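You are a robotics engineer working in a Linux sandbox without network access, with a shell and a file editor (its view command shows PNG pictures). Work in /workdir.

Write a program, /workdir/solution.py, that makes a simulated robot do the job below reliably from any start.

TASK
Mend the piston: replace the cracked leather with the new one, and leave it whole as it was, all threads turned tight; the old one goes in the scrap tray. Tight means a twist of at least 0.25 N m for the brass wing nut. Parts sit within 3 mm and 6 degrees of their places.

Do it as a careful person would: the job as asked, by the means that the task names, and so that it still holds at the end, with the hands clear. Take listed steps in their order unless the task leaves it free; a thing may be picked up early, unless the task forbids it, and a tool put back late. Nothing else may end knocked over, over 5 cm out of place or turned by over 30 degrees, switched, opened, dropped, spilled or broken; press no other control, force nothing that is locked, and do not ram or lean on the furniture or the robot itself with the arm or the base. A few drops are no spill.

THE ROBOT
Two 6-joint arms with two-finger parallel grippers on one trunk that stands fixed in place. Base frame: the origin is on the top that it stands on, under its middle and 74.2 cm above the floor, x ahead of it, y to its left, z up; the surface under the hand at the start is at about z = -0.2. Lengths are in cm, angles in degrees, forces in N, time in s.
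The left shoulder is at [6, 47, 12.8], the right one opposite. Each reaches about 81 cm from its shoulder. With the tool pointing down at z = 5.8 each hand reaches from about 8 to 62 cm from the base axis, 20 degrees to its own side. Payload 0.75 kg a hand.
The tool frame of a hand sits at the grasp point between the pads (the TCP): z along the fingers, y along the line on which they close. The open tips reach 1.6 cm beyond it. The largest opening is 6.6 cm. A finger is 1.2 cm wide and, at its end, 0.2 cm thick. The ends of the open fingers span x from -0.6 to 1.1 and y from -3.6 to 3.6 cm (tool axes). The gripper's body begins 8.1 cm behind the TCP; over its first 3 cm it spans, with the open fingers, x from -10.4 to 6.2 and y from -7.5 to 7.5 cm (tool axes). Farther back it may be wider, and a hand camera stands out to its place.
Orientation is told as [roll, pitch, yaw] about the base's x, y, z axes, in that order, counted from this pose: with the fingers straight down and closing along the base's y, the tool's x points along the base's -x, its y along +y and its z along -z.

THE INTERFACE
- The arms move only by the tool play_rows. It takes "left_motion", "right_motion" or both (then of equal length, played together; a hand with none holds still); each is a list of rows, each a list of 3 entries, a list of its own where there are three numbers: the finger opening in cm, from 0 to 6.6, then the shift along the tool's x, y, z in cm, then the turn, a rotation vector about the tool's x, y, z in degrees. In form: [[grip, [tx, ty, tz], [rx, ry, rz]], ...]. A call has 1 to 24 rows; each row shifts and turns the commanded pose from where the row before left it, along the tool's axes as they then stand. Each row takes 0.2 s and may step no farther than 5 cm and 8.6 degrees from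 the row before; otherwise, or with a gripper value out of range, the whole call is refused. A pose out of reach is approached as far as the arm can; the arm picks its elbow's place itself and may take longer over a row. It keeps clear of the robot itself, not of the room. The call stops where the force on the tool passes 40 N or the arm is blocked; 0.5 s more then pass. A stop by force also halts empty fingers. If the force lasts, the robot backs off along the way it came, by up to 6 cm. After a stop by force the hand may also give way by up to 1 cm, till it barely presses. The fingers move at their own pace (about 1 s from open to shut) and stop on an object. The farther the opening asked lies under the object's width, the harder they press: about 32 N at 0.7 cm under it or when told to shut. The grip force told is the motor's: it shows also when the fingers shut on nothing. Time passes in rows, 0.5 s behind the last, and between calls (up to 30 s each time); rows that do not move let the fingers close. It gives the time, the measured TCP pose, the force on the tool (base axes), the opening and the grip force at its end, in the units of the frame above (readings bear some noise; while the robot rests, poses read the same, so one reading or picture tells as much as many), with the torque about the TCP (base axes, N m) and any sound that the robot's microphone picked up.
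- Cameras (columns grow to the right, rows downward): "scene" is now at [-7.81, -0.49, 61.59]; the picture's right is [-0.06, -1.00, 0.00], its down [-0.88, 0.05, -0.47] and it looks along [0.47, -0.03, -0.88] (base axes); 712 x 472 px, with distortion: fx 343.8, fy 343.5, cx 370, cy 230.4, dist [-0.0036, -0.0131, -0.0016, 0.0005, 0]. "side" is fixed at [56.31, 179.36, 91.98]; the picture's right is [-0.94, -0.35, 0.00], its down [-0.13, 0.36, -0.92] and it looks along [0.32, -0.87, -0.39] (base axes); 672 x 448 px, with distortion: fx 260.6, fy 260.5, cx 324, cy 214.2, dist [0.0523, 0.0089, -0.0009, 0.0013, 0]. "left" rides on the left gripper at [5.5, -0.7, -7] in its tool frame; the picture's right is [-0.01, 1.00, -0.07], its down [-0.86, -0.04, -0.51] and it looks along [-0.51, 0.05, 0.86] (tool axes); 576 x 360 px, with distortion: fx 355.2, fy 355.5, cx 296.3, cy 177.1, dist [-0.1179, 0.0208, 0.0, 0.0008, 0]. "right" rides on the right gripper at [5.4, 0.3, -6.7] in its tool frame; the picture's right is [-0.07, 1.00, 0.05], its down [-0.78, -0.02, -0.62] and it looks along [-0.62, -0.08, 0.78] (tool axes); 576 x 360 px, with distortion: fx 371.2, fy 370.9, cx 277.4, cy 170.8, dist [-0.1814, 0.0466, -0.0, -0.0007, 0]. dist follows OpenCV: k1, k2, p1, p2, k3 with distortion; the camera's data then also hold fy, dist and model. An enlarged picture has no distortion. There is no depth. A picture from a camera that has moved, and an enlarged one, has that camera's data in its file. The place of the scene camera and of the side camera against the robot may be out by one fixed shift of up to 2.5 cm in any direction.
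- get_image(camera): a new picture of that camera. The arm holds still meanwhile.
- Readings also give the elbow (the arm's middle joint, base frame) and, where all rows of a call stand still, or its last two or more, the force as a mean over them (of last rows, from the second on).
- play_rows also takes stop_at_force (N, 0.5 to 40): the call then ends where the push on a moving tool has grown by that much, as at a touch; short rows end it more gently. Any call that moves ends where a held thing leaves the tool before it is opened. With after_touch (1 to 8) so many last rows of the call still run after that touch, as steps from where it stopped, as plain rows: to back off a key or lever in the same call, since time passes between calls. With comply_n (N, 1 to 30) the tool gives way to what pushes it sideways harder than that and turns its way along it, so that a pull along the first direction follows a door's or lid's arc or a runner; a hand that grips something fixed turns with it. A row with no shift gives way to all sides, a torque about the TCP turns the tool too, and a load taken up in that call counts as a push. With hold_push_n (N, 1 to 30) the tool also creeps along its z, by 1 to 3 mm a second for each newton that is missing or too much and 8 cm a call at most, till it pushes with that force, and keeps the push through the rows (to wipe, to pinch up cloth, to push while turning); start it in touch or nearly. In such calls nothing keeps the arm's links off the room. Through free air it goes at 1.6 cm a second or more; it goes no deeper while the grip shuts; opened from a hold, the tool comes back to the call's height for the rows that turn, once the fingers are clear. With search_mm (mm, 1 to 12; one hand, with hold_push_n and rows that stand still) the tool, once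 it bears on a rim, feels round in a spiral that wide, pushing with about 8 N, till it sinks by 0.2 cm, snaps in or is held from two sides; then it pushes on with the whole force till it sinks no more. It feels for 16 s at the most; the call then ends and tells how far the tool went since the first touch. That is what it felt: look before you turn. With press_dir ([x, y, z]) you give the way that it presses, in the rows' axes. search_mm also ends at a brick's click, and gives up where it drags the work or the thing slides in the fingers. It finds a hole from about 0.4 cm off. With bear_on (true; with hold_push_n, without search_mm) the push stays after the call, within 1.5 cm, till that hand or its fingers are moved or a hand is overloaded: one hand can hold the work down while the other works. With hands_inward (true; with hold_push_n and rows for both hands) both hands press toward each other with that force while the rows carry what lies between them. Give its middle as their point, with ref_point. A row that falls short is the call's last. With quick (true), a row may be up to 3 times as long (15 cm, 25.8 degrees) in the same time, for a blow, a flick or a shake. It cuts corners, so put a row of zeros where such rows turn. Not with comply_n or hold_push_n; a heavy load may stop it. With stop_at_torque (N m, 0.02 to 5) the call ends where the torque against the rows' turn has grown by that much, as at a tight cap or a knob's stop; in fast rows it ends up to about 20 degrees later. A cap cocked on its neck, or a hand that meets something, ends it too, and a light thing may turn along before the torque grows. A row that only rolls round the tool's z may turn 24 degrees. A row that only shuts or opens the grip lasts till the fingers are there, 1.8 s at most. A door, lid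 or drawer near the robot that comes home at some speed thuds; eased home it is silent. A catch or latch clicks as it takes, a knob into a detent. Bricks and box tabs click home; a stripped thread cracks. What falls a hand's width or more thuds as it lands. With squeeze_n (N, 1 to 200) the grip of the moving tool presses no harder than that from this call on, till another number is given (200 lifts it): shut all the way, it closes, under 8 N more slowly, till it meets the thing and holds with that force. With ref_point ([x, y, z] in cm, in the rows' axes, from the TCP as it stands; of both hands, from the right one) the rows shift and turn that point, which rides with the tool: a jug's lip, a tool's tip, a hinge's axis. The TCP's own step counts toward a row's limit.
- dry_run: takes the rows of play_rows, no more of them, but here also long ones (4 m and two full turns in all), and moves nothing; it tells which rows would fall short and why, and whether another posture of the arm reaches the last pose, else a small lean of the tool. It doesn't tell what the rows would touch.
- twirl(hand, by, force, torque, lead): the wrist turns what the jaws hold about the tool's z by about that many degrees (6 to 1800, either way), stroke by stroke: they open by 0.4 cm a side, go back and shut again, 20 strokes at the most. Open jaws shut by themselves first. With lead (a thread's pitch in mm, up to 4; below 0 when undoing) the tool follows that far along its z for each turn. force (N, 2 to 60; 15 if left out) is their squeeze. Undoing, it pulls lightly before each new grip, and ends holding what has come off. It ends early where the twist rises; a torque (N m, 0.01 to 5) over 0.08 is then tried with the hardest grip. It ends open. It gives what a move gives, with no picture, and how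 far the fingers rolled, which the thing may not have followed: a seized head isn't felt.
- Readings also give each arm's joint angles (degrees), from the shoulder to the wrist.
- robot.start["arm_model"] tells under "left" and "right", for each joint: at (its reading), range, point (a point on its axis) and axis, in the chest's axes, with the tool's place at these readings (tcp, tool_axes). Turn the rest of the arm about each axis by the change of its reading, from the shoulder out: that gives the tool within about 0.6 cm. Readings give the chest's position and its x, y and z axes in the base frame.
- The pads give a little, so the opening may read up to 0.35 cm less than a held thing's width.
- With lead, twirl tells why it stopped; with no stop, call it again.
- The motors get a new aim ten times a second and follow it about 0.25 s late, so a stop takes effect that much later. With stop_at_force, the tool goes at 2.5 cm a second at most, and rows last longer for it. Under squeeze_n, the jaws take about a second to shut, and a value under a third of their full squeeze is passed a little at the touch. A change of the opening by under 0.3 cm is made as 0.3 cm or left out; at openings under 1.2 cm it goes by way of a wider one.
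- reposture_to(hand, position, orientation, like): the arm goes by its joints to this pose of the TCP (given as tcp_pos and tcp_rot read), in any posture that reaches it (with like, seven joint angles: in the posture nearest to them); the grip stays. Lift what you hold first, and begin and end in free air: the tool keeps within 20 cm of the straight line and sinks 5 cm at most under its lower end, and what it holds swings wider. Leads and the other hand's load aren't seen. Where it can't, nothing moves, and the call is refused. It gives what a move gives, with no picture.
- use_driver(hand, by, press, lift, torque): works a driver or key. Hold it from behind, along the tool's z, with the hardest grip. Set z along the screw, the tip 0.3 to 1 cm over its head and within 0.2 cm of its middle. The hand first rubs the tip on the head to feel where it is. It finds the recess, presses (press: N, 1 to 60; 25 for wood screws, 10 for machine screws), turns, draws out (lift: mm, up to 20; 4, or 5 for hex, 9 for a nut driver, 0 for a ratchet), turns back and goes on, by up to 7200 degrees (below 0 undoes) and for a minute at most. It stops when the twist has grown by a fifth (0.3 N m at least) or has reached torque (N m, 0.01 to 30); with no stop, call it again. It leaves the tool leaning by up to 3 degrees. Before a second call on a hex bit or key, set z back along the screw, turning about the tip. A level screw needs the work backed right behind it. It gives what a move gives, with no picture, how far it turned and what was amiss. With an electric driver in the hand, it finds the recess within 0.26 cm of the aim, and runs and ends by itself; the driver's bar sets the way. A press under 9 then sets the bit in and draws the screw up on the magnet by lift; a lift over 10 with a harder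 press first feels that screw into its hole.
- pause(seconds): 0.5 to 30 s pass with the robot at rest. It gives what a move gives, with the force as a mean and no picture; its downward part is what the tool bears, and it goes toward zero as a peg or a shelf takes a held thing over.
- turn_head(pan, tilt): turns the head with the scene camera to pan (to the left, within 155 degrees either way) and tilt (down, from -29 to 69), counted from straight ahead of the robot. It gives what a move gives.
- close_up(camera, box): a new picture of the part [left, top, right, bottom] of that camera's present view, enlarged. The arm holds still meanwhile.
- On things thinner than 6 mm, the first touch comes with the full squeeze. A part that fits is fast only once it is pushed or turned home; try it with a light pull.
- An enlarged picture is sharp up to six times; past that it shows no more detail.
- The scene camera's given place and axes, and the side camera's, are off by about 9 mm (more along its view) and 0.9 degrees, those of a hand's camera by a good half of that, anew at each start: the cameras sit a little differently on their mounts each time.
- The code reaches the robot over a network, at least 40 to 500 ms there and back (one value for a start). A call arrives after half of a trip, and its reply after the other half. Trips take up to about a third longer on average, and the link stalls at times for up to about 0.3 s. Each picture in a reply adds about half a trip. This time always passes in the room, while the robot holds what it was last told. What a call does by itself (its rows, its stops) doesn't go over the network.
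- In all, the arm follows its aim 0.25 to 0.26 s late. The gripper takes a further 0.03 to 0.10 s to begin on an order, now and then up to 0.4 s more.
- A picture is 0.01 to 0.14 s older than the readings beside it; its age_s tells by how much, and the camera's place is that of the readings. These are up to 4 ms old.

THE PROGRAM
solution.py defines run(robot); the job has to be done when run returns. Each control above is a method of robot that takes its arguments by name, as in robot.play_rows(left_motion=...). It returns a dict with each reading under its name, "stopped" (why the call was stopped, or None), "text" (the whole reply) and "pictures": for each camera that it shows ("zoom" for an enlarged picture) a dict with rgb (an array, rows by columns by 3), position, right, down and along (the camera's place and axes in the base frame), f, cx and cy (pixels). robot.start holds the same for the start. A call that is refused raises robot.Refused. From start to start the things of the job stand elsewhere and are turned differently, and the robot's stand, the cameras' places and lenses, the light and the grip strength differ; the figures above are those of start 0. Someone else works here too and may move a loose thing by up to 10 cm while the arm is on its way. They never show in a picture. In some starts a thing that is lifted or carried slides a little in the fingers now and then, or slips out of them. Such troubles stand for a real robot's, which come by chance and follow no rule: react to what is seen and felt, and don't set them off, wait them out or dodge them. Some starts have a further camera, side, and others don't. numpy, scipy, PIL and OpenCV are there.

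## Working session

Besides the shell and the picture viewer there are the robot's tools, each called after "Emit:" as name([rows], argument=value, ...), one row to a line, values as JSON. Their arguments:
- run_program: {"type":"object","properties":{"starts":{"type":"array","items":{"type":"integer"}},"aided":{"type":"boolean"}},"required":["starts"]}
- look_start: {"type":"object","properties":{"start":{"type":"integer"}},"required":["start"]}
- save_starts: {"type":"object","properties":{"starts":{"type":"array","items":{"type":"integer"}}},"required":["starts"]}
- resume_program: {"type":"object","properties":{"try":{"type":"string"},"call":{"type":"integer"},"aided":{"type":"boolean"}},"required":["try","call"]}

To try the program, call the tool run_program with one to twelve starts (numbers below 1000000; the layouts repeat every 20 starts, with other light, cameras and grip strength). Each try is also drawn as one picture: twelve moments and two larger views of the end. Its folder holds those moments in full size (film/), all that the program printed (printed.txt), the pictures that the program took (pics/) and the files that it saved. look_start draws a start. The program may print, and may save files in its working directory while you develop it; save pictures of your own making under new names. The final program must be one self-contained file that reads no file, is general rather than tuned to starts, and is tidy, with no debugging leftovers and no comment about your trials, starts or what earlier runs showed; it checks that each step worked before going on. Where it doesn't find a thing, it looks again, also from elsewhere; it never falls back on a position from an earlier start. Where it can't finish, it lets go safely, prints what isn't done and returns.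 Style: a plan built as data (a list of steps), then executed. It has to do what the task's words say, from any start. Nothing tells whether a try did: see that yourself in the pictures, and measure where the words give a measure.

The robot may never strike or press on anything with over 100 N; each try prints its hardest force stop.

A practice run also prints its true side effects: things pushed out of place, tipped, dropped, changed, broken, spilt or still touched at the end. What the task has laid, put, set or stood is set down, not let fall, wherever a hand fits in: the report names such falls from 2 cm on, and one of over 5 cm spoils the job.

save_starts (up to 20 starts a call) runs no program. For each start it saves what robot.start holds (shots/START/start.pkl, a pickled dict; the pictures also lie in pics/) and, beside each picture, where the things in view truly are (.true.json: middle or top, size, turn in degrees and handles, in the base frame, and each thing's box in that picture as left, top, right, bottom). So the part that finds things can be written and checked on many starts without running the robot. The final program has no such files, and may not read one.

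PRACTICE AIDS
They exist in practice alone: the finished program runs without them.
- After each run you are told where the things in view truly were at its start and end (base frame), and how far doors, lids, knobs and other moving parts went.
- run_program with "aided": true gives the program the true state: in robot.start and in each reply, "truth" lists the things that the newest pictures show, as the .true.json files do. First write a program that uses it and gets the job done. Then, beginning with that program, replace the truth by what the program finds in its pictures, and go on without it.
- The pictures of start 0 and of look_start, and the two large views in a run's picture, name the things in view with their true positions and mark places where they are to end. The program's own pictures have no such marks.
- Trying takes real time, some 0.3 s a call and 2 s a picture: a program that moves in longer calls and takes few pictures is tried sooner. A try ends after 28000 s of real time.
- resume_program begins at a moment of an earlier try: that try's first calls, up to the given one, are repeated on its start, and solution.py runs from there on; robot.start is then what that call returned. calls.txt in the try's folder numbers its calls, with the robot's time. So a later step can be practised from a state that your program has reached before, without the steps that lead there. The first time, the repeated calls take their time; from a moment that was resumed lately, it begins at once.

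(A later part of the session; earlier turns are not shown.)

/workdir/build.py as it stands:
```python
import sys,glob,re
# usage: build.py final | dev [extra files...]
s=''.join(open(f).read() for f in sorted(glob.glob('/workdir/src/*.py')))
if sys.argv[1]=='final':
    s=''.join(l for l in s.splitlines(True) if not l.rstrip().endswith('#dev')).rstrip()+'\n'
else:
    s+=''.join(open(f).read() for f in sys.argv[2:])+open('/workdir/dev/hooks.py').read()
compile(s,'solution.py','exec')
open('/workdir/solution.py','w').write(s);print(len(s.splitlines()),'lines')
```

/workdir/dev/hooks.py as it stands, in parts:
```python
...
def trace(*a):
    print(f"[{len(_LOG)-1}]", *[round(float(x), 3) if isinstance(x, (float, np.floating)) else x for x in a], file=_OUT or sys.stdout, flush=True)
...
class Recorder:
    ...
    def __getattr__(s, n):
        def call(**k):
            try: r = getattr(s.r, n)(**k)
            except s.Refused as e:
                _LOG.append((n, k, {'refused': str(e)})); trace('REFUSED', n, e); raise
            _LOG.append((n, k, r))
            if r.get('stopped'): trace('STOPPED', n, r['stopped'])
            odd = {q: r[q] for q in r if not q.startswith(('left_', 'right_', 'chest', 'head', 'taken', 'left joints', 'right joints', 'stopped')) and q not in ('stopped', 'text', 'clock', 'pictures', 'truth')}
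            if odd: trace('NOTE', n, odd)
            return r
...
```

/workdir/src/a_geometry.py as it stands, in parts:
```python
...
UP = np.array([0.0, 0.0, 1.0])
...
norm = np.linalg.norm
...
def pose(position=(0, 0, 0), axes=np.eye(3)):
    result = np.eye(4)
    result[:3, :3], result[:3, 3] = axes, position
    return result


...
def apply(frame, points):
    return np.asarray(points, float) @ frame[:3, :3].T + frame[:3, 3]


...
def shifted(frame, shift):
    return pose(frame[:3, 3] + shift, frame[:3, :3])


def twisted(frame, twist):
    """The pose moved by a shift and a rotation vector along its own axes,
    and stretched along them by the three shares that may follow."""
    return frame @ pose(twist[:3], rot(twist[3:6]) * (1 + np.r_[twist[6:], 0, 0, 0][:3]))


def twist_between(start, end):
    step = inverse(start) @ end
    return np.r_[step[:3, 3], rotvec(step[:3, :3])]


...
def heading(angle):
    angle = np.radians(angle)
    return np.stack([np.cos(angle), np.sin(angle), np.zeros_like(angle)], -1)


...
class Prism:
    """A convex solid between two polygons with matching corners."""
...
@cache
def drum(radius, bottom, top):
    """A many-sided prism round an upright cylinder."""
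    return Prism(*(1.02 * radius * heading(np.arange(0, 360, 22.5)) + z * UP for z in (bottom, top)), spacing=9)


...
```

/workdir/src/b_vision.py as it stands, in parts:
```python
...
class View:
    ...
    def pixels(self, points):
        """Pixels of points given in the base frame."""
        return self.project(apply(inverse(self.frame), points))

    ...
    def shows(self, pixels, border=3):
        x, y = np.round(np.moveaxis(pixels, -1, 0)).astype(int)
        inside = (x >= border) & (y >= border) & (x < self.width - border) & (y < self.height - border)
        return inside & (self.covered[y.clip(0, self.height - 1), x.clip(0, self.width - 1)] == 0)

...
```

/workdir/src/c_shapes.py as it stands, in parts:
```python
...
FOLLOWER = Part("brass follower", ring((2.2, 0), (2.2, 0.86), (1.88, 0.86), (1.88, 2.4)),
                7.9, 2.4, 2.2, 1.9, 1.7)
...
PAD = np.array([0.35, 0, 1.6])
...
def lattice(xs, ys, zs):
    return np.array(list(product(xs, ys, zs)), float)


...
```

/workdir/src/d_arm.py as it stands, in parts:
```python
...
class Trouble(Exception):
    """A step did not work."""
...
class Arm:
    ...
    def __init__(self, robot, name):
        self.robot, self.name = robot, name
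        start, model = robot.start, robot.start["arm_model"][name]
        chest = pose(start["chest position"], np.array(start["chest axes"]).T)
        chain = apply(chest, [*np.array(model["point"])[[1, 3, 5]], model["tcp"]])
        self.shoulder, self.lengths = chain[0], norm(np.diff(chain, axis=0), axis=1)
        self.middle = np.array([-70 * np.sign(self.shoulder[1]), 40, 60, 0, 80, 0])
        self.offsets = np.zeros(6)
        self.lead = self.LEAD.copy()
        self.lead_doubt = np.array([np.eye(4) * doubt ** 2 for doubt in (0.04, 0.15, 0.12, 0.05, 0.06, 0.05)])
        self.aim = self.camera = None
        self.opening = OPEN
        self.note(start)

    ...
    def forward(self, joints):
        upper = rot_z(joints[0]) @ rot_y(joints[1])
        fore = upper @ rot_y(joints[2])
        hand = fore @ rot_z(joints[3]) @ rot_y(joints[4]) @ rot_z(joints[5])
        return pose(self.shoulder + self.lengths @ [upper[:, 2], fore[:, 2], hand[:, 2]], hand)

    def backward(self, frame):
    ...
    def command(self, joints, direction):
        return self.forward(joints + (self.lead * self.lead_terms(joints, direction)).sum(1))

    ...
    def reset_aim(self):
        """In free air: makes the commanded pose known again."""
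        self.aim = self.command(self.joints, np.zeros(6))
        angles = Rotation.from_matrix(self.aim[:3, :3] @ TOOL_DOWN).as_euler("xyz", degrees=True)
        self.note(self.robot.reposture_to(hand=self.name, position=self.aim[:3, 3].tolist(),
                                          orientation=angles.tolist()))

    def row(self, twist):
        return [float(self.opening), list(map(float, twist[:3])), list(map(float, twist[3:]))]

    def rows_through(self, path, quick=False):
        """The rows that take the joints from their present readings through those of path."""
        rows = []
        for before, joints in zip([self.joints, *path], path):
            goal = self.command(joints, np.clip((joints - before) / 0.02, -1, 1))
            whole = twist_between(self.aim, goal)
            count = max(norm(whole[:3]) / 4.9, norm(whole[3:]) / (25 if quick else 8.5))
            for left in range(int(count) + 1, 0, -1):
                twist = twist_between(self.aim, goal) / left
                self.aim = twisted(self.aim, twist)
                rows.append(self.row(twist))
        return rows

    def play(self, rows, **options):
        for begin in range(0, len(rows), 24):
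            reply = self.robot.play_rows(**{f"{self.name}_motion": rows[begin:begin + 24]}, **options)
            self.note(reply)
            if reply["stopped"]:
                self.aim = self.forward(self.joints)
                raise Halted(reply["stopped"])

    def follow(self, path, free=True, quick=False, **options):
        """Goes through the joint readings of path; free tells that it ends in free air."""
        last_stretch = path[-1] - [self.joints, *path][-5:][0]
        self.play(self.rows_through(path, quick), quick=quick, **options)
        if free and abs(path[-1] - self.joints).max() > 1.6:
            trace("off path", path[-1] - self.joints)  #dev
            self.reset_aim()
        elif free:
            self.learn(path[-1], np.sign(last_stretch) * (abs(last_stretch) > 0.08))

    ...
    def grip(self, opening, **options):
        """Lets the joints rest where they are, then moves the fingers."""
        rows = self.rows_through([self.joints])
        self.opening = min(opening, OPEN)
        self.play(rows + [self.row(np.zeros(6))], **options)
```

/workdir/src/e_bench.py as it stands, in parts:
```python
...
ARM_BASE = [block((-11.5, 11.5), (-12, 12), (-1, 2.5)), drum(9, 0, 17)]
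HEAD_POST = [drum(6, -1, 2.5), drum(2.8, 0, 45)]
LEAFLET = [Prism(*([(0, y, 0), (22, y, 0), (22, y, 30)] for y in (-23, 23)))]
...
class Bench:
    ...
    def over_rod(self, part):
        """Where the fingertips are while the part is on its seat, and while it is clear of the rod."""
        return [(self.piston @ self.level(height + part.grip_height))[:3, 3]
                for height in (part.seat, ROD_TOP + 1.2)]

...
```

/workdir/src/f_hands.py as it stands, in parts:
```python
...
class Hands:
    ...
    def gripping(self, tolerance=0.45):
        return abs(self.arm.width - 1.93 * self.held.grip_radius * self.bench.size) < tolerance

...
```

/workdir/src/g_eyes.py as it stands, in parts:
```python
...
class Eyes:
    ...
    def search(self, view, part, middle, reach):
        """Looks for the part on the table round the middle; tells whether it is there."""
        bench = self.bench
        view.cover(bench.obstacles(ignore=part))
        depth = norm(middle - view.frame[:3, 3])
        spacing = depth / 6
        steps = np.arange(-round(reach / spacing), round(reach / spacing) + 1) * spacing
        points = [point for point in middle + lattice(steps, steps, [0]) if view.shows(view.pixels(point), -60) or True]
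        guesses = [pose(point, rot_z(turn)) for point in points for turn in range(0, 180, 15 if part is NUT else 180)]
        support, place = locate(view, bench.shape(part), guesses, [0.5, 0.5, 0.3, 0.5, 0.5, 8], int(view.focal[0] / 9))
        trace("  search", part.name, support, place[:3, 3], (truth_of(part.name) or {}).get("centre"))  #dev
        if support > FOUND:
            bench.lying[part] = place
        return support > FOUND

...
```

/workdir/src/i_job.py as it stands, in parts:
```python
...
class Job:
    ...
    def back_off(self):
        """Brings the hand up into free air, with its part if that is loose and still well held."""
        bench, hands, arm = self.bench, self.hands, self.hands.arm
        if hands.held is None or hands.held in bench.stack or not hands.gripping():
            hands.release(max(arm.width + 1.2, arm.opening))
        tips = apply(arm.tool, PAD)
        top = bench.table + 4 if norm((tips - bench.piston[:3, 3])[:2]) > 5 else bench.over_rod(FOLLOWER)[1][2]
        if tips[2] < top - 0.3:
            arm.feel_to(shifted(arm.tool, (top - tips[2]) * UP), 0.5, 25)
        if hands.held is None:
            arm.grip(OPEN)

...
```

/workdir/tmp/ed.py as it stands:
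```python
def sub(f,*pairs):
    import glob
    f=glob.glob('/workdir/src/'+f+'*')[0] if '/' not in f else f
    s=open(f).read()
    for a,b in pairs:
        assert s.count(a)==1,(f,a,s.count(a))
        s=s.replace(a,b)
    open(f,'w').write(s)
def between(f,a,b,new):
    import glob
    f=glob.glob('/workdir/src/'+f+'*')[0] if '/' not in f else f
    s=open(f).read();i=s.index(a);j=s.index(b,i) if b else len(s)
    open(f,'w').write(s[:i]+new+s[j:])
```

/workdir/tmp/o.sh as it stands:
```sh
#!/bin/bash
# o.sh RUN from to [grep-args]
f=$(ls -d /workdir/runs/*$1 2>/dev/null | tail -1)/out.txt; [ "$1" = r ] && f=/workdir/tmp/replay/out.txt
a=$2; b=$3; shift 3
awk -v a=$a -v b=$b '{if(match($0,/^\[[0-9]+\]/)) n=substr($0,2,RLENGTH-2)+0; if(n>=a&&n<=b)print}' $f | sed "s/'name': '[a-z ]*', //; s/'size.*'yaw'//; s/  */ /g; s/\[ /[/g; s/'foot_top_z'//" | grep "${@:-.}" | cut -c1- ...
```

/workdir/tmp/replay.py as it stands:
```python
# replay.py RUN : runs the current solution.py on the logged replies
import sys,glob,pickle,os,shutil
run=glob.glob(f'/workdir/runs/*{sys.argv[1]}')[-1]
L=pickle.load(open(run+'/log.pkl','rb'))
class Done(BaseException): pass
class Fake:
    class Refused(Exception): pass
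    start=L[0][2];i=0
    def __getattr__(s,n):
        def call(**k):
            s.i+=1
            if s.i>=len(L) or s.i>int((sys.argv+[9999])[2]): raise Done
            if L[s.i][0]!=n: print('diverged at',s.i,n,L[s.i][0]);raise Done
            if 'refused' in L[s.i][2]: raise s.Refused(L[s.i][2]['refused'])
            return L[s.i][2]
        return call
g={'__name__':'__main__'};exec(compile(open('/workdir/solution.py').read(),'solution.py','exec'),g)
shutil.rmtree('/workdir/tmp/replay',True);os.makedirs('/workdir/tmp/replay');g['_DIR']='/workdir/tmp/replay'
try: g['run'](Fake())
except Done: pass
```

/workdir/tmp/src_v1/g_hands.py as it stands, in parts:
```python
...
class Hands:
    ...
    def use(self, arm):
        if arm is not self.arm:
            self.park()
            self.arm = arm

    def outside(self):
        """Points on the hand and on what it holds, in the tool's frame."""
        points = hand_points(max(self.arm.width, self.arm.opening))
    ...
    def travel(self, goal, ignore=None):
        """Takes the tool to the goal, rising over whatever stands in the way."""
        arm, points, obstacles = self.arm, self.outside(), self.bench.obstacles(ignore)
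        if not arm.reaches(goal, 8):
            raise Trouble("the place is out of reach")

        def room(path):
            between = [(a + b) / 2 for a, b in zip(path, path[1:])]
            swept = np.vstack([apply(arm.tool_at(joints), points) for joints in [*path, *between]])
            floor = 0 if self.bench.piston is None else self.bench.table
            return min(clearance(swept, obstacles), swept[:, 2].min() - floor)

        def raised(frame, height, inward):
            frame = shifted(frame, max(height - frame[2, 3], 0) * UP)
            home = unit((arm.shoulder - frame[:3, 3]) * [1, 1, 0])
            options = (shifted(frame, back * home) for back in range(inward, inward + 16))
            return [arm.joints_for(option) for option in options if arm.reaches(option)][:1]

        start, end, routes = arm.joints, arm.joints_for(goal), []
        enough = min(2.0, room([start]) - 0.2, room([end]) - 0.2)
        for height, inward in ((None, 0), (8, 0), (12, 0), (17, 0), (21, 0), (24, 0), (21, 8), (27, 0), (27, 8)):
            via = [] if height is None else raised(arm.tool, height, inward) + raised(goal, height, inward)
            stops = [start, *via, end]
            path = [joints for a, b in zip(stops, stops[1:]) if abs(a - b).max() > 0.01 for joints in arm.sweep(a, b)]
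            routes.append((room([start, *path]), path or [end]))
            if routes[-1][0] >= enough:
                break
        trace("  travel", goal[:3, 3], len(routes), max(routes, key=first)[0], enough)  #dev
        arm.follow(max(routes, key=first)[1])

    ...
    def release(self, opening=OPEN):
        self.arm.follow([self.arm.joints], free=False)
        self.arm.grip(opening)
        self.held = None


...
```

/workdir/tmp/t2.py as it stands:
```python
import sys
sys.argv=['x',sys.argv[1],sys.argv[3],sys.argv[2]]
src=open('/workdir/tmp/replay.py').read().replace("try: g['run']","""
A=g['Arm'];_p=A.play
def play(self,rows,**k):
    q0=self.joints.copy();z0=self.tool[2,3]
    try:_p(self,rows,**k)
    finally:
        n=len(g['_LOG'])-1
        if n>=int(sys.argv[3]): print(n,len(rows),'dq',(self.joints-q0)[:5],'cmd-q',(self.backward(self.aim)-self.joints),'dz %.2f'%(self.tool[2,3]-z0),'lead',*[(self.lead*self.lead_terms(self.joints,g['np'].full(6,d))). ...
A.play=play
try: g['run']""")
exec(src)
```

View /workdir/tmp/a.jpg

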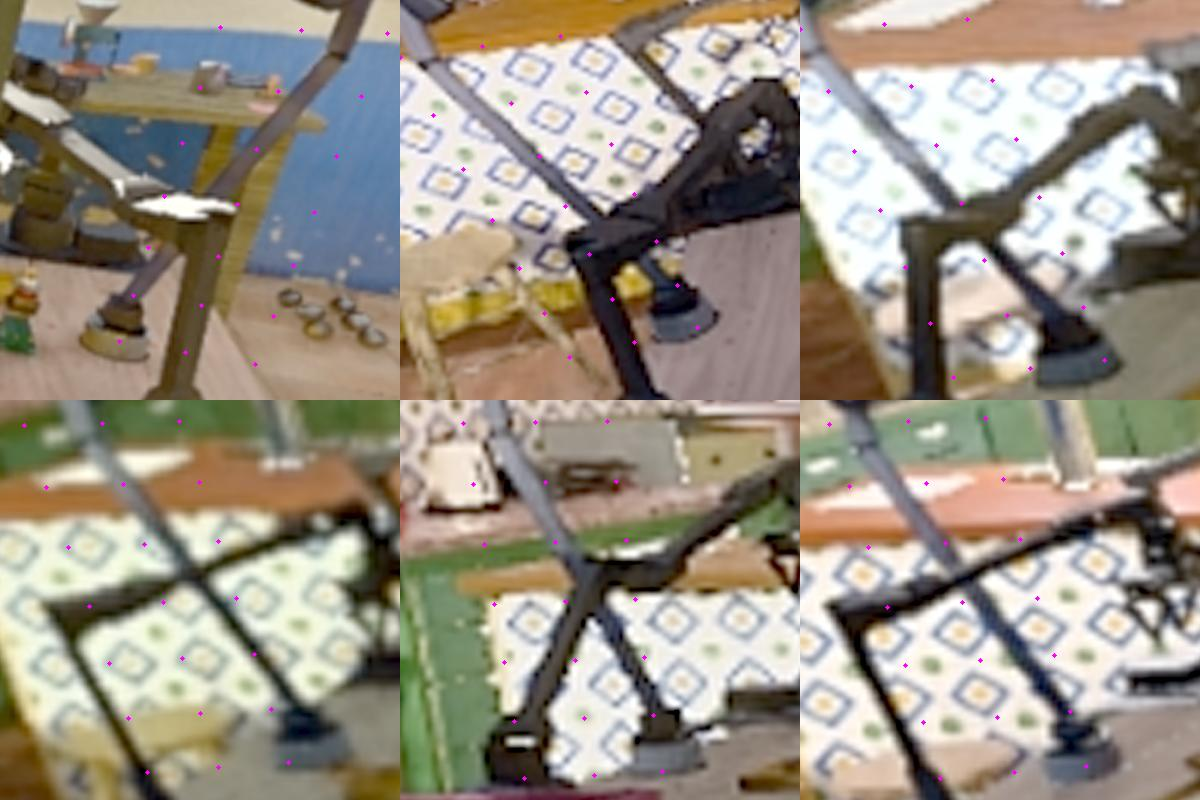

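```bash
cd /workdir && python - <<'E'
import pickle
L=pickle.load(open('runs/015_start1/log.pkl','rb'))
for i in (104,126,127,427):
    r=L[i][2];print(i,L[i][0],[len(v) for k,v in L[i][1].items() if 'motion' in k],r['text'][:260].replace('\n',' | '),r['left_joint angles'],r['left_force'])
E
python tmp/t2.py 015_start1 1 46 | cut -c1-150; tmp/o.sh 015_start0 0 500 -e TROUBLE -e 'off path' -e tight -e 'settle [4-9]' -e 'settle 1[01]' -e enter -e seated -e STOPPED -e search -e END| cut -c1-120
```

```text
104 play_rows [21] clock: 235.4 | left_tcp_pos: [19.1, 30.81, 25.9] | left_tcp_rot: [-2.5, -3.9, -47.0] | left_force: [0.4, -1.0, 0.8] | left_torque: [0.04, 0.01, -0.02] | left_width: 6.6 | left_grasp_force: 0.0 | left_joint angles: [48.7, -30.8, 0.0, 112.8, 2.4, 94.1, 1.8] | left_elbow: [-0.78 [48.7, -30.8, 0.0, 112.8, 2.4, 94.1, 1.8] [0.4, -1.0, 0.8]
126 play_rows [17] clock: 292.3 | left_tcp_pos: [25.58, -9.06, 20.44] | left_tcp_rot: [-2.9, -18.9, -68.4] | left_force: [-3.3, 12.2, -5.2] | left_torque: [-0.13, -0.02, -0.02] | left_width: 6.6 | left_grasp_force: 0.1 | left_joint angles: [70.0, 39.8, 0.0, 36.1, 2.4, 85.1, 1.3] | left_elbow: [ [70.0, 39.8, 0.0, 36.1, 2.4, 85.1, 1.3] [-3.3, 12.2, -5.2]
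127 reposture_to [] clock: 293.5 | left_tcp_pos: [25.51, -8.92, 20.51] | left_tcp_rot: [-2.9, -18.5, -68.4] | left_force: [-3.6, 6.8, -4.7] | left_torque: [-0.09, -0.05, 0.01] | left_width: 6.6 | left_grasp_force: 0.1 | left_joint angles: [70.0, 39.9, 0.0, 35.8, 2.4, 85.7, 1.3] | left_elbow: [14 [70.0, 39.9, 0.0, 35.8, 2.4, 85.7, 1.3] [-3.6, 6.8, -4.7]
427 play_rows [24] clock: 978.6 | left_tcp_pos: [19.31, 31.15, 25.75] | left_tcp_rot: [-2.3, -3.7, -46.4] | left_force: [-0.1, -0.5, 0.2] | left_torque: [0.0, 0.02, 0.0] | left_width: 6.6 | left_grasp_force: 0.0 | left_joint angles: [47.8, -30.9, 0.0, 113.2, 2.3, 94.1, 1.5] | left_elbow: [-0.92 [47.8, -30.9, 0.0, 113.2, 2.3, 94.1, 1.5] [-0.1, -0.5, 0.2]
3 13 dq [-49.   -11.5   21.78  -0.2  -15.88] cmd-q [-0.15 -0.9   0.1   0.09 -0.23  0.11] dz -6.71 lead [-1.32 -0.85] [0.24 0.05] 102
6 10 dq [ -0.42 -34.86  47.37   0.11 -18.23] cmd-q [ 0.2  -0.96 -0.1  -0.01 -0.06 -0.1 ] dz -7.08 lead [-1.32 -0.85] [0.24 0.05] 102
10 13 dq [-12.19  48.54 -50.32   0.09   7.39] cmd-q [-0.2  -0.17 -0.99  0.    0.01 -0.  ] dz -1.13 lead [-1.96 -0.85] [-0.09  0.08] 51
12 11 dq [-12.64  -3.82  30.58  14.28 -38.59] cmd-q [-0.2  -2.22  0.14  0.45 -0.24 -0.52] dz -11.88 lead [-1.86 -0.94] [-0.12  0.08] 82
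15 26 dq [ 20.09   7.66 -27.21 -23.34  24.27] cmd-q [ 0.08 -2.43  0.35 -0.07 -0.4   0.06] dz 7.28 lead [-2.31 -0.94] [-0.19  0.11] 55
17 13 dq [-16.02 -16.9   20.83  11.69  -5.  ] cmd-q [-0.17 -2.   -0.    0.14 -0.09 -0.09] dz 1.71 lead [-2.   -0.93] [-0.07  0.19] 76
19 11 dq [ 21.13 -35.47  26.03  -5.02  13.03] cmd-q [ 0.36 -1.06  0.14 -0.17  0.29  0.47] dz 4.15 lead [-1.14 -0.91] [0.19 0.11] 102
20 13 dq [ 11.84  46.59 -47.8   -0.02   6.62] cmd-q [ 0.15 -0.38 -0.59 -0.   -0.05 -0.1 ] dz -0.97 lead [-1.99 -0.85] [-0.08 -0.04] 54
22 11 dq [ 13.58  -3.94  29.98 -16.45 -40.01] cmd-q [ 0.22 -2.08  0.25 -0.44 -0.43  0.59] dz -11.49 lead [-1.88 -0.69] [-0.29 -0.04] 84
24 15 dq [-16.76  15.87 -40.19  16.77  36.26] cmd-q [-0.23 -0.33 -0.82  0.33  0.22 -0.31] dz 7.01 lead [-2.37 -0.68] [-0.43  0.11] 44
26 15 dq [ -8.57 -59.01  57.95   0.36  -3.85] cmd-q [-0.01 -0.78 -0.11 -0.08 -0.04  0.4 ] dz 5.87 lead [-1.1  -0.77] [0.08 0.07] 102
35 13 dq [  4.75  49.42 -42.02  -0.15  -2.6 ] cmd-q [ 0.17 -0.07 -1.09  0.04  0.12 -0.03] dz -6.24 lead [-2.11 -0.74] [-0.32  0.05] 60
37 13 dq [ -4.66 -48.92  41.69   0.08   2.63] cmd-q [-0.02 -1.17  0.16 -0.02  0.17  0.29] dz 6.24 lead [-1.   -0.85] [0.15 0.02] 101
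38 24 dq [ 12.31  70.26 -73.06  -0.01   7.86] cmd-q [ 0.02 -0.41 -0.17 -0.02 -0.19  0.14] dz -8.50 lead [-2.51 -0.86] [-0.35  0.1 ] 28
40 4 dq [ 0.19  0.11  2.38 -0.31 -2.07] cmd-q [ 0.05 -1.76 -0.74  0.19  0.3   0.08] dz -1.34 lead [-2.52 -0.86] [-0.37 -0.02] 31
41 1 dq [ 0.01 -0.06 -1.84  0.3   1.19] cmd-q [ 0.01 -1.38 -0.08  0.15 -0.31 -0.37] dz 1.01 lead [-2.51 -0.86] [-0.37 -0.25] 29
42 1 dq [-0.03 -0.01  0.17 -0.13 -0.01] cmd-q [ 0.06 -1.44  0.47 -0.29 -0.59  0.06] dz -0.08 lead [-2.51 -0.57] [-0.37 -0.25] 29
43 1 dq [-0.    0.02  0.66 -0.01 -0.4 ] cmd-q [ 0.03 -1.46  0.04  0.3  -0.35  0.36] dz -0.36 lead [-2.51 -0.57] [-0.37 -0.04] 30
44 2 dq [-0.02 -0.09  0.19 -0.07 -0.17] cmd-q [ 0.05 -1.35 -0.48  0.03  0.05  0.1 ] dz -0.01 lead [-2.51 -0.57] [-0.37 -0.02] 30
46 32 dq [ 0.22  0.18 -0.49  0.42  0.1 ] cmd-q [ 0.11 -1.47 -0.48 -0.12  0.16 -0.41] dz 0.09 lead [-2.51 -0.57] [-0.37 -0.02] 29
46 2 dq [0. 0. 0. 0. 0.] cmd-q [ 0.02 -1.44 -0.29 -0.04 -0.12  0.07] dz 0.00 lead [-2.51 -0.57] [-0.37 -0.02] 29
[27] search new leather 0.825 [24.99 15.91 -0.12] [24.7, 15.8, 0.6]
[101] STOPPED play_rows stopped in row 4 (left hand): the force on the tool changed by as much as was asked; the command
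[110] settle 5 [0.13 0.05 0.51 -0.38 0. -0.15]
[117] STOPPED play_rows stopped in row 12 (left hand): the force on the tool changed by as much as was asked; the comman
[131] STOPPED play_rows stopped in row 12 (left hand): the force on the tool changed by as much as was asked; the comman
[141] settle 4 [-0.27 0.96 -0.95 0.21 0.75 0.07]
[174] off path [0.16 -1.44 2.1 -0.1 -1.12 -0.08]
[193] search cracked leather 0.625 [18.23 -15.91 0.13] [17.5, -16.1, 1.0]
[208] settle 5 [-0.13 0.77 -0.07 0.22 0.23 -0.02]
[209] enter 0.6 -0.05 [-0.07 0.07 15.63] w 5.49 F [-0.5, -1.7, 0.3] T 0.05 spin -3 t 415.3
[210] enter 1.2 0.04 [-0.04 -0. 15.1 ] w 5.49 F [0.4, -0.5, -0.1] T -0.01 spin -3 t 417.2
[211] seated 0.21 [-0.05 0.02 8.1 ] w 5.49 F [-0.4, -0.1, 12.0] T -0.04 spin -3 t 421.8
[222] settle 5 [-0.18 -0.56 0.37 0.05 -0.1 0.09]
[228] enter 0.6 0.31 [-0.26 -0.12 17.01] w 3.75 F [-0.1, 0.0, -0.6] T -0.01 spin -3 t 450.9
[229] enter 1.2 0.01 [-0.28 -0.08 16.11] w 3.75 F [0.7, -5.0, 2.1] T 0.01 spin -3 t 453.4
[230] seated 0.19 [-0.16 -0.02 9.5 ] w 3.75 F [-0.5, 0.6, 4.8] T -0.03 spin -3 t 457.8
[247] settle 5 [-0.32 -0.79 0.32 0.01 -0.09 -0.02]
[248] enter 0.6 0.33 [-0.1 -0.06 15.94] w 1.93 F [0.2, -3.6, 7.5] T 0.03 spin -3 t 489.1
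[249] enter 1.2 0.94 [-0.13 -0.06 15.94] w 1.96 F [-0.4, -0.7, 11.5] T -0.01 spin -3 t 491.5
[254] enter 0.6 -0.07 [-0. -0.02 15.41] w 2.1 F [-0.8, -3.6, 1.8] T -0.01 spin -3 t 498.1
[255] enter 1.2 -0.14 [0.03 0. 14.74] w 2.16 F [0.2, -4.6, 1.2] T 0.0 spin -3 t 500.3
[256] seated 0.14 [0. 0.05 10.63] w 2.16 F [-0.1, -3.3, 10.4] T 0.01 spin -3 t 503.8
[266] settle 4 [-0.24 0.33 0.01 0.13 0.09 -0.03]
[273] enter 0.6 -0.06 [0.04 0.03 15.63] w 4.12 F [0.7, -4.2, 0.4] T 0.0 spin -3 t 532.8
[274] enter 1.2 -0.05 [0.09 0.03 15.03] w 4.12 F [0.1, 0.0, -0.6] T 0.04 spin -3 t 535.1
[275] seated 0.08 [-0.04 -0.02 12.09] w 4.12 F [0.1, -3.6, 10.4] T 0.04 spin -3 t 537.9
[296] settle 9 [-0.14 0.48 0.45 -0.1 0.79 -0.09]
[297] enter 0.6 0.03 [-0.05 0.03 15.47] w 2.21 F [0.7, -3.5, 1.2] T 0.02 spin -3 t 571.1
[298] enter 1.2 -0.09 [0. -0.01 14.74] w 2.21 F [-0.2, -0.9, 0.6] T 0.02 spin -3 t 573.4
[299] seated 0.14 [-0.1 -0. 13.28] w 2.21 F [-0.1, -3.2, 10.3] T 0.02 spin -3 t 575.9
[310] settle 4 [-0.39 0.6 -0. -0.26 0.28 -0.05]
[316] enter 0.6 0.04 [0.04 0.07 15.5 ] w 1.85 F [-1.0, 0.5, 1.7] T -0.03 spin -93 t 604.5
[386] STOPPED play_rows stopped in row 24 (left hand): the torque grew by the amount asked; the commanded pose is now th
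[388] tight 3.0 82.44 0.22 0.18 1.82 42.0
[390] tight 5.5 84.661 0.23 0.21 1.85 41.0
[392] tight 8.0 87.072 0.28 0.24 1.85 39.0
[394] tight 10.5 89.224 0.35 0.25 1.85 38.0
[396] tight 13.0 91.63 0.34 0.33 1.85 37.0
[398] tight 15.5 94.14 0.41 0.37 1.88 35.0
[400] tight 18.0 96.822 0.3 0.33 1.88 35.0
[402] tight 20.5 99.342 0.41 0.39 1.9 35.0
[404] tight 23.0 101.523 0.5 0.45 1.9 33.0
[410] search cracked leather 0.641 [18.2 -15.89 0.2 ] [17.5, -16.1, 1.0]
[410] END calls 411 pics 83 clock 805.9 cpu 45.936
```

```bash
cd /workdir/tmp && python - <<'E'
from ed import *
sub('e_',("HEAD_POST = [drum(6, -1, 2.5), drum(2.8, 0, 45)]","HEAD_POST = [drum(6.2, -1, 3.5), drum(3.8, 0, 8), drum(2.4, 6, 45, -12)]"))
sub('a_',('''def drum(radius, bottom, top):
    """A many-sided prism round an upright cylinder."""
    return Prism(*(1.02 * radius * heading(np.arange(0, 360, 22.5)) + z * UP for z in (bottom, top)), spacing=9)''',
'''def drum(radius, bottom, top, slant=0):
    """A many-sided prism round a cylinder, whose top may be shifted along x."""
    corners = 1.02 * radius * heading(np.arange(0, 360, 22.5))
    return Prism(corners + [0, 0, bottom], corners + [slant, 0, top], spacing=9)'''))
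sub('d_',('''        self.aim = self.camera = None
''','''        self.camera = None  # its pose on the tool
        self.aim = None     # the commanded pose; after a stop it is known only roughly
        self.halted = False
'''),
('''        self.aim = self.command(self.joints, np.zeros(6))
''','''        self.aim, self.halted = self.command(self.joints, np.zeros(6)), False
'''),
('''                self.aim = self.forward(self.joints)
                raise''','''                reached = self.forward(self.joints)
                on_line = shifted(self.aim, (reached - self.aim)[2, 3] * UP)
                self.aim, self.halted = on_line if "stop_at_force" in options else reached, True
                raise'''),
('''        if free and abs(path[-1] - self.joints).max() > 1.6:
            trace("off path", path[-1] - self.joints)  #dev
''','''        if free: trace("   free", self.name, self.halted, *self.joints, *last_stretch, *(self.backward(self.aim) - self.joints), *(path[-1] - self.joints), len(path), quick)  #dev
        if free and (self.halted or abs(path[-1] - self.joints).max() > 1.6):
            if not self.halted: trace("off path", path[-1] - self.joints)  #dev
'''),
('''        rows = self.rows_through([self.joints])
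''','''        twist = twist_between(self.aim, self.command(self.joints, np.zeros(6))) * (1 if opening else 0.6)
        self.aim, rows = twisted(self.aim, twist), [self.row(twist)]
'''))
E
grep -n "def grip" -A8 ../src/d_arm.py
```

```text
228:    def grip(self, opening, **options):
229-        """Lets the joints rest where they are, then moves the fingers."""
230-        twist = twist_between(self.aim, self.command(self.joints, np.zeros(6))) * (1 if opening else 0.6)
231-        self.aim, rows = twisted(self.aim, twist), [self.row(twist)]
232-        self.opening = min(opening, OPEN)
233-        self.play(rows + [self.row(np.zeros(6))], **options)
234-
235-
```

```bash
cd /workdir/tmp && python - <<'E'
from ed import *
between('d_','    def rows_through(','    def play(','''    def rows_to(self, command, quick=False):
        whole, rows = twist_between(self.aim, command), []
        count = max(norm(whole[:3]) / 4.9, norm(whole[3:]) / (25 if quick else 8.5))
        for left in range(int(count) + 1, 0, -1):
            twist = twist_between(self.aim, command) / left
            self.aim = twisted(self.aim, twist)
            rows.append(self.row(twist))
        return rows

''')
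sub('d_',('''        self.play(self.rows_through(path, quick), quick=quick, **options)
''','''        commands = [self.command(joints, np.clip((joints - before) / 0.02, -1, 1))
                    for before, joints in zip([self.joints, *path], path)]
        self.play([row for command in commands for row in self.rows_to(command, quick)], quick=quick, **options)
'''),
('''        """Lets the joints rest where they are, then moves the fingers."""
        twist = twist_between(self.aim, self.command(self.joints, np.zeros(6))) * (1 if opening else 0.6)
        self.aim, rows = twisted(self.aim, twist), [self.row(twist)]
''','''        """Takes the strain off the joints, then moves the fingers."""
        strain = twist_between(self.aim, self.command(self.joints, np.zeros(6)))
        rows = self.rows_to(twisted(self.aim, strain * (1 if opening else 0.6)))
'''))
sub('f_',('''            self.arm = arm

''','''            self.arm = arm
            arm.reset_aim()

'''),
('''            raise Trouble("the place is out of reach")
''','''            raise Trouble("the place is out of reach")
        if arm.halted:
            arm.reset_aim()
'''))
sub('g_',('''        points = [point for point in middle + lattice(steps, steps, [0]) if view.shows(view.pixels(point), -60) or True]
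''','''        points = middle + lattice(steps, steps, [0])
'''))
sub('i_',('''        if hands.held is None or hands.held in bench.stack or not hands.gripping():
            hands.release(max(arm.width + 1.2, arm.opening))
        tips = apply(arm.tool, PAD)
        top = bench.table + 4 if norm((tips - bench.piston[:3, 3])[:2]) > 5 else bench.over_rod(FOLLOWER)[1][2]
''','''        part, tips = hands.held, apply(arm.tool, PAD)
        at_rod = norm((tips - bench.piston[:3, 3])[:2]) < 5
        if part is None or part in bench.stack or not hands.gripping():
            hands.release(max(arm.width + 1.2, arm.opening))
            if part and not at_rod:
                bench.lying[part] = pose([*tips[:2], bench.table])
        top = bench.over_rod(FOLLOWER)[1][2] if at_rod else bench.table + 4
'''))
sub('/workdir/dev/hooks.py',("and q not in ('stopped',","and 'times;' not in q and q not in ('stopped',"))
E
cat > sum.sh <<'E'
#!/bin/bash
# sum.sh RUNPREFIX : one block per start
for d in $(ls -dv /workdir/runs/$1_start*); do echo "== $(basename $d) $(tail -1 $d/out.txt | cut -d' ' -f3-) settles>7: $(grep -cE 'settle (8|9|10|11) ' $d/out.txt) enters: $(grep -c 'enter 0.6' $d/out.txt) tight: $(grep ' tight ' $d/out.txt | tail -1 | cut -d' ' -f3,5,6)"
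grep -E 'TROUBLE|off path|REFUSED|Error|NOTE|blocked|passed' $d/out.txt | sed 's/; the commanded.*//' | cut -c1-140 | head -${2:-10}; done
E
chmod +x sum.sh; cd .. && python build.py dev
```

```text
1710 lines
```

Emit:
run_program(starts=[2,3,4,5,6,7,8,9,10,11], aided=true)

```text
start 2: the program ran to its end; ended at 835 s after 365 calls; force stops 0; side effects: none; picture: runs/016_start2/film.png
truly, at the start (base frame, cm): new leather middle [23.1, 16.7, 0.1], turned 23.0 degrees; brass follower middle [28.2, 5.5, 7.9], turned -95.0 degrees; red rubber valve middle [28.2, 5.5, 9.6], turned -95.0 degrees; steel valve guard middle [28.2, 5.5, 10.9], turned -95.0 degrees; white spacer middle [28.2, 5.5, 12.0], turned -95.0 degrees; brass wing nut middle [28.2, 5.5, 13.7], turned -95.0 degrees; cracked leather middle [28.2, 5.5, 7.1], turned -95.0 degrees; scrap tray top [27.2, -14.9, -0.2], turned -99.0 degrees; scrap tray middle [27.2, -14.9, 0.8], turned -99.0 degrees; piston leaflet middle [48.0, 12.9, 11.8], turned -97.0 degrees
truly, at the end (base frame, cm): new leather middle [28.3, 5.4, 7.1], turned 20.0 degrees; brass follower middle [28.3, 5.5, 7.9], turned -97.0 degrees; red rubber valve middle [28.3, 5.5, 9.6], turned -98.0 degrees; steel valve guard middle [28.2, 5.5, 10.9], turned -97.0 degrees; white spacer middle [28.2, 5.5, 12.0], turned -97.0 degrees; brass wing nut middle [28.2, 5.5, 13.7], turned 43.0 degrees; cracked leather middle [27.4, -14.3, 0.5], turned -135.0 degrees; scrap tray top [27.2, -14.9, -0.2], turned -99.0 degrees; scrap tray middle [27.2, -14.9, 0.8], turned -99.0 degrees; piston leaflet middle [48.0, 12.9, 11.8], turned -97.0 degrees
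The piston is mended.

start 3: the program ran to its end; ended at 660 s after 345 calls; force stops 0; side effects: none; picture: runs/016_start3/film.png
truly, at the start (base frame, cm): new leather middle [9.0, -9.3, 0.7], turned -129.0 degrees; brass follower middle [20.5, 0.6, 8.8], turned -92.0 degrees; red rubber valve middle [20.5, 0.6, 10.6], turned -92.0 degrees; steel valve guard middle [20.5, 0.6, 11.9], turned -92.0 degrees; white spacer middle [20.5, 0.6, 13.1], turned -92.0 degrees; brass wing nut middle [20.5, 0.6, 14.9], turned -92.0 degrees; cracked leather middle [20.5, 0.6, 8.0], turned -92.0 degrees; scrap tray top [20.8, -19.2, 0.3], turned -91.0 degrees; scrap tray middle [20.8, -19.2, 1.4], turned -91.0 degrees; piston leaflet middle [46.2, -0.8, 12.3], turned -110.0 degrees
truly, at the end (base frame, cm): new leather middle [20.6, 0.6, 8.0], turned -142.0 degrees; brass follower middle [20.5, 0.6, 8.8], turned -101.0 degrees; red rubber valve middle [20.5, 0.6, 10.6], turned -93.0 degrees; steel valve guard middle [20.5, 0.7, 11.9], turned -92.0 degrees; white spacer middle [20.5, 0.6, 13.1], turned -93.0 degrees; brass wing nut middle [20.5, 0.6, 14.9], turned -75.0 degrees; cracked leather middle [20.7, -18.9, 1.1], turned -117.0 degrees; scrap tray top [20.8, -19.2, 0.3], turned -91.0 degrees; scrap tray middle [20.8, -19.2, 1.4], turned -91.0 degrees; piston leaflet middle [46.2, -0.8, 12.3], turned -110.0 degrees
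The piston is mended.

start 4: the program ran to its end; ended at 725 s after 383 calls; force stops 0; side effects: none; picture: runs/016_start4/film.png
truly, at the start (base frame, cm): new leather middle [33.3, 20.5, 0.3], turned 4.0 degrees; brass follower middle [28.3, 2.9, 8.8], turned -96.0 degrees; red rubber valve middle [28.3, 2.9, 10.7], turned -96.0 degrees; steel valve guard middle [28.3, 2.9, 12.1], turned -96.0 degrees; white spacer middle [28.3, 2.9, 13.3], turned -96.0 degrees; brass wing nut middle [28.3, 2.9, 15.2], turned -96.0 degrees; cracked leather middle [28.3, 2.9, 8.0], turned -96.0 degrees; scrap tray top [26.6, -16.7, -0.1], turned -96.0 degrees; piston leaflet middle [46.4, -0.9, 11.9], turned -100.0 degrees; scrap tray middle [26.6, -16.7, 0.9], turned -96.0 degrees
truly, at the end (base frame, cm): new leather middle [28.4, 2.9, 8.0], turned -23.0 degrees; brass follower middle [28.4, 2.8, 8.8], turned -100.0 degrees; red rubber valve middle [28.4, 2.9, 10.7], turned -100.0 degrees; steel valve guard middle [28.4, 2.9, 12.1], turned -100.0 degrees; white spacer middle [28.4, 2.8, 13.4], turned -99.0 degrees; brass wing nut middle [28.3, 2.9, 15.2], turned -70.0 degrees; cracked leather middle [26.5, -16.3, 0.8], turned -107.0 degrees; scrap tray top [26.6, -16.7, -0.1], turned -96.0 degrees; scrap tray middle [26.6, -16.7, 0.9], turned -96.0 degrees; piston leaflet middle [46.4, -0.9, 11.9], turned -100.0 degrees
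put on the new leather: the new leather is not where it was
The piston is mended.

start 5: the program ran to its end; ended at 901 s after 518 calls; force stops 0; side effects: none; picture: runs/016_start5/film.png
truly, at the start (base frame, cm): new leather middle [17.7, -1.2, 0.8], turned 180.0 degrees; brass follower middle [25.1, -2.0, 9.4], turned -93.0 degrees; red rubber valve middle [25.1, -2.0, 11.3], turned -93.0 degrees; steel valve guard middle [25.1, -2.0, 12.7], turned -93.0 degrees; white spacer middle [25.1, -2.0, 14.0], turned -93.0 degrees; brass wing nut middle [25.1, -2.0, 15.8], turned -93.0 degrees; cracked leather middle [25.1, -2.0, 8.6], turned -93.0 degrees; scrap tray top [26.1, -22.2, 0.4], turned -101.0 degrees; scrap tray middle [26.1, -22.2, 1.3], turned -101.0 degrees
truly, at the end (base frame, cm): new leather middle [25.1, -1.9, 8.6], turned -144.0 degrees; brass follower middle [25.1, -1.9, 9.4], turned -93.0 degrees; red rubber valve middle [25.1, -2.0, 11.3], turned -92.0 degrees; steel valve guard middle [25.1, -2.1, 12.7], turned -93.0 degrees; white spacer middle [25.1, -1.9, 14.0], turned -89.0 degrees; brass wing nut middle [25.1, -2.0, 15.8], turned 90.0 degrees; cracked leather middle [26.4, -21.5, 1.2], turned -124.0 degrees; scrap tray top [26.1, -22.2, 0.4], turned -101.0 degrees; scrap tray middle [26.1, -22.2, 1.3], turned -101.0 degrees
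The piston is mended.

start 6: the program ran to its end; ended at 901 s after 404 calls; force stops 0; side effects: none; picture: runs/016_start6/film.png
truly, at the start (base frame, cm): new leather middle [37.6, -0.3, 0.3], turned -121.0 degrees; brass follower middle [24.9, -4.7, 9.1], turned -95.0 degrees; red rubber valve middle [24.9, -4.7, 11.0], turned -95.0 degrees; steel valve guard middle [24.9, -4.7, 12.4], turned -95.0 degrees; white spacer middle [24.9, -4.7, 13.7], turned -95.0 degrees; brass wing nut middle [24.9, -4.7, 15.6], turned -95.0 degrees; cracked leather middle [24.9, -4.7, 8.2], turned -95.0 degrees; scrap tray top [14.0, 3.7, -0.1], turned 175.0 degrees; scrap tray middle [14.0, 3.7, 0.9], turned 175.0 degrees; piston leaflet middle [52.9, -17.2, 13.8], turned -94.0 degrees
truly, at the end (base frame, cm): new leather middle [24.9, -4.7, 8.2], turned -141.0 degrees; brass follower middle [24.9, -4.7, 9.1], turned -95.0 degrees; red rubber valve middle [25.0, -4.7, 11.0], turned -97.0 degrees; steel valve guard middle [24.9, -4.7, 12.4], turned -96.0 degrees; white spacer middle [24.9, -4.7, 13.7], turned -96.0 degrees; brass wing nut middle [24.9, -4.7, 15.6], turned 61.0 degrees; cracked leather middle [14.4, 4.1, 0.7], turned -82.0 degrees; scrap tray top [14.0, 3.7, -0.1], turned 175.0 degrees; scrap tray middle [14.0, 3.7, 0.9], turned 175.0 degrees; piston leaflet middle [52.9, -17.2, 13.8], turned -94.0 degrees
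take off the brass follower: the brass follower is not seen on its seat
put on the new leather: the new leather is not where it was
The piston is mended.

start 7: the program ran to its end; ended at 833 s after 416 calls; force stops 0; side effects: none; picture: runs/016_start7/film.png
truly, at the start (base frame, cm): new leather middle [8.9, 11.0, 0.0], turned -85.0 degrees; brass follower middle [24.1, 3.1, 7.8], turned -92.0 degrees; red rubber valve middle [24.1, 3.1, 9.6], turned -92.0 degrees; steel valve guard middle [24.1, 3.1, 10.8], turned -92.0 degrees; white spacer middle [24.1, 3.1, 12.0], turned -92.0 degrees; brass wing nut middle [24.1, 3.1, 13.7], turned -92.0 degrees; cracked leather middle [24.1, 3.1, 7.1], turned -92.0 degrees; scrap tray top [23.9, -17.0, -0.4], turned -89.0 degrees; piston leaflet middle [45.5, 9.8, 11.9], turned -77.0 degrees; scrap tray middle [23.9, -17.0, 0.6], turned -89.0 degrees
truly, at the end (base frame, cm): new leather middle [24.1, 3.0, 7.1], turned -101.0 degrees; brass follower middle [24.1, 3.1, 7.8], turned -109.0 degrees; red rubber valve middle [24.0, 3.1, 9.6], turned -94.0 degrees; steel valve guard middle [24.0, 3.1, 10.9], turned -93.0 degrees; white spacer middle [24.0, 3.0, 12.0], turned -95.0 degrees; brass wing nut middle [24.1, 3.1, 13.7], turned -53.0 degrees; cracked leather middle [23.8, -16.5, 0.4], turned -120.0 degrees; scrap tray top [23.9, -17.0, -0.4], turned -89.0 degrees; scrap tray middle [23.9, -17.0, 0.6], turned -89.0 degrees; piston leaflet middle [45.5, 9.8, 11.9], turned -77.0 degrees
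The piston is mended.

start 8: the program ran to its end; ended at 857 s after 420 calls; force stops 0; side effects: none; picture: runs/016_start8/film.png
truly, at the start (base frame, cm): new leather middle [14.6, -3.2, 0.4], turned 137.0 degrees; brass follower middle [26.7, 2.9, 9.3], turned -92.0 degrees; red rubber valve middle [26.7, 2.9, 11.3], turned -92.0 degrees; steel valve guard middle [26.7, 2.9, 12.7], turned -92.0 degrees; white spacer middle [26.7, 2.9, 14.1], turned -92.0 degrees; brass wing nut middle [26.7, 2.9, 16.0], turned -92.0 degrees; cracked leather middle [26.7, 2.9, 8.5], turned -92.0 degrees; scrap tray top [26.1, -20.8, 0.0], turned -94.0 degrees; piston leaflet middle [44.6, 10.2, 12.2], turned -87.0 degrees; scrap tray middle [26.1, -20.8, 1.0], turned -94.0 degrees
truly, at the end (base frame, cm): new leather middle [26.7, 3.0, 8.5], turned 90.0 degrees; brass follower middle [26.7, 2.9, 9.3], turned -93.0 degrees; red rubber valve middle [26.7, 2.9, 11.3], turned -94.0 degrees; steel valve guard middle [26.7, 2.9, 12.7], turned -92.0 degrees; white spacer middle [26.7, 3.0, 14.1], turned -94.0 degrees; brass wing nut middle [26.7, 2.9, 16.0], turned -12.0 degrees; cracked leather middle [26.5, -20.3, 0.8], turned -107.0 degrees; scrap tray top [26.1, -20.8, 0.0], turned -94.0 degrees; scrap tray middle [26.1, -20.8, 1.0], turned -94.0 degrees; piston leaflet middle [44.6, 10.2, 12.2], turned -87.0 degrees
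put on the new leather: the new leather is not where it was
The piston is mended.

start 9: the program ran to its end; ended at 796 s after 402 calls; force stops 0; side effects: none; picture: runs/016_start9/film.png
truly, at the start (base frame, cm): new leather middle [26.2, 18.2, 0.7], turned -103.0 degrees; brass follower middle [25.3, -0.9, 8.8], turned -84.0 degrees; red rubber valve middle [25.3, -0.9, 10.6], turned -84.0 degrees; steel valve guard middle [25.3, -0.9, 11.9], turned -84.0 degrees; white spacer middle [25.3, -0.9, 13.1], turned -84.0 degrees; brass wing nut middle [25.3, -0.9, 14.9], turned -84.0 degrees; cracked leather middle [25.3, -0.9, 8.0], turned -84.0 degrees; scrap tray top [29.2, -21.0, 0.3], turned -78.0 degrees; scrap tray middle [29.2, -21.0, 1.2], turned -78.0 degrees; piston leaflet middle [53.8, 15.1, 12.8], turned -70.0 degrees
truly, at the end (base frame, cm): new leather middle [25.4, -0.9, 8.0], turned -117.0 degrees; brass follower middle [25.3, -0.9, 8.8], turned -76.0 degrees; red rubber valve middle [25.4, -0.9, 10.6], turned -76.0 degrees; steel valve guard middle [25.3, -0.9, 11.9], turned -79.0 degrees; white spacer middle [25.3, -1.0, 13.1], turned -83.0 degrees; brass wing nut middle [25.3, -0.9, 14.9], turned 81.0 degrees; cracked leather middle [28.8, -20.7, 1.1], turned -102.0 degrees; scrap tray top [29.2, -21.0, 0.3], turned -78.0 degrees; scrap tray middle [29.2, -21.0, 1.2], turned -78.0 degrees; piston leaflet middle [53.8, 15.1, 12.8], turned -70.0 degrees
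The piston is mended.

start 10: the program ran to its end; ended at 701 s after 361 calls; force stops 0; side effects: none; picture: runs/016_start10/film.png
truly, at the start (base frame, cm): new leather middle [19.6, 4.0, 0.0], turned -173.0 degrees; brass follower middle [30.6, 6.0, 8.6], turned -94.0 degrees; red rubber valve middle [30.6, 6.0, 10.5], turned -94.0 degrees; steel valve guard middle [30.6, 6.0, 11.9], turned -94.0 degrees; white spacer middle [30.6, 6.0, 13.2], turned -94.0 degrees; brass wing nut middle [30.6, 6.0, 15.0], turned -94.0 degrees; cracked leather middle [30.6, 6.0, 7.8], turned -94.0 degrees; scrap tray top [29.4, -17.0, -0.4], turned -84.0 degrees; scrap tray middle [29.4, -17.0, 0.6], turned -84.0 degrees; piston leaflet middle [50.7, 14.9, 12.4], turned -105.0 degrees
truly, at the end (base frame, cm): new leather middle [30.6, 5.9, 7.8], turned -160.0 degrees; brass follower middle [30.5, 6.0, 8.6], turned -95.0 degrees; red rubber valve middle [30.6, 6.0, 10.5], turned -95.0 degrees; steel valve guard middle [30.5, 6.0, 11.9], turned -96.0 degrees; white spacer middle [30.6, 6.0, 13.2], turned -96.0 degrees; brass wing nut middle [30.6, 6.0, 15.0], turned -40.0 degrees; cracked leather middle [29.0, -16.4, 0.4], turned -153.0 degrees; scrap tray top [29.4, -17.0, -0.4], turned -84.0 degrees; scrap tray middle [29.4, -17.0, 0.6], turned -84.0 degrees; piston leaflet middle [50.7, 14.9, 12.4], turned -105.0 degrees
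put on the brass follower: the brass follower is not where it was
The piston is mended.

start 11: the program ran to its end; ended at 794 s after 384 calls; force stops 0; side effects: none; picture: runs/016_start11/film.png
truly, at the start (base frame, cm): new leather middle [11.5, 11.5, 0.1], turned -171.0 degrees; brass follower middle [18.1, -6.0, 9.0], turned -96.0 degrees; red rubber valve middle [18.1, -6.0, 11.0], turned -96.0 degrees; steel valve guard middle [18.1, -6.0, 12.4], turned -96.0 degrees; white spacer middle [18.1, -6.0, 13.8], turned -96.0 degrees; brass wing nut middle [18.1, -6.0, 15.7], turned -96.0 degrees; cracked leather middle [18.1, -6.0, 8.1], turned -96.0 degrees; scrap tray top [16.2, -29.3, -0.4], turned -109.0 degrees; scrap tray middle [16.2, -29.3, 0.5], turned -109.0 degrees; piston leaflet middle [38.7, 0.7, 11.7], turned -98.0 degrees
truly, at the end (base frame, cm): new leather middle [18.1, -5.9, 8.1], turned 178.0 degrees; brass follower middle [18.1, -5.9, 9.0], turned -97.0 degrees; red rubber valve middle [18.1, -5.9, 11.0], turned -98.0 degrees; steel valve guard middle [18.1, -5.9, 12.4], turned -80.0 degrees; white spacer middle [18.1, -6.0, 13.8], turned -98.0 degrees; brass wing nut middle [18.1, -6.0, 15.7], turned -81.0 degrees; cracked leather middle [16.4, -28.6, 0.5], turned -48.0 degrees; scrap tray top [16.2, -29.3, -0.4], turned -109.0 degrees; scrap tray middle [16.2, -29.3, 0.5], turned -109.0 degrees; piston leaflet middle [38.7, 0.7, 11.7], turned -98.0 degrees
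put on the steel valve guard: the steel valve guard is not where it was
The piston is mended.
```

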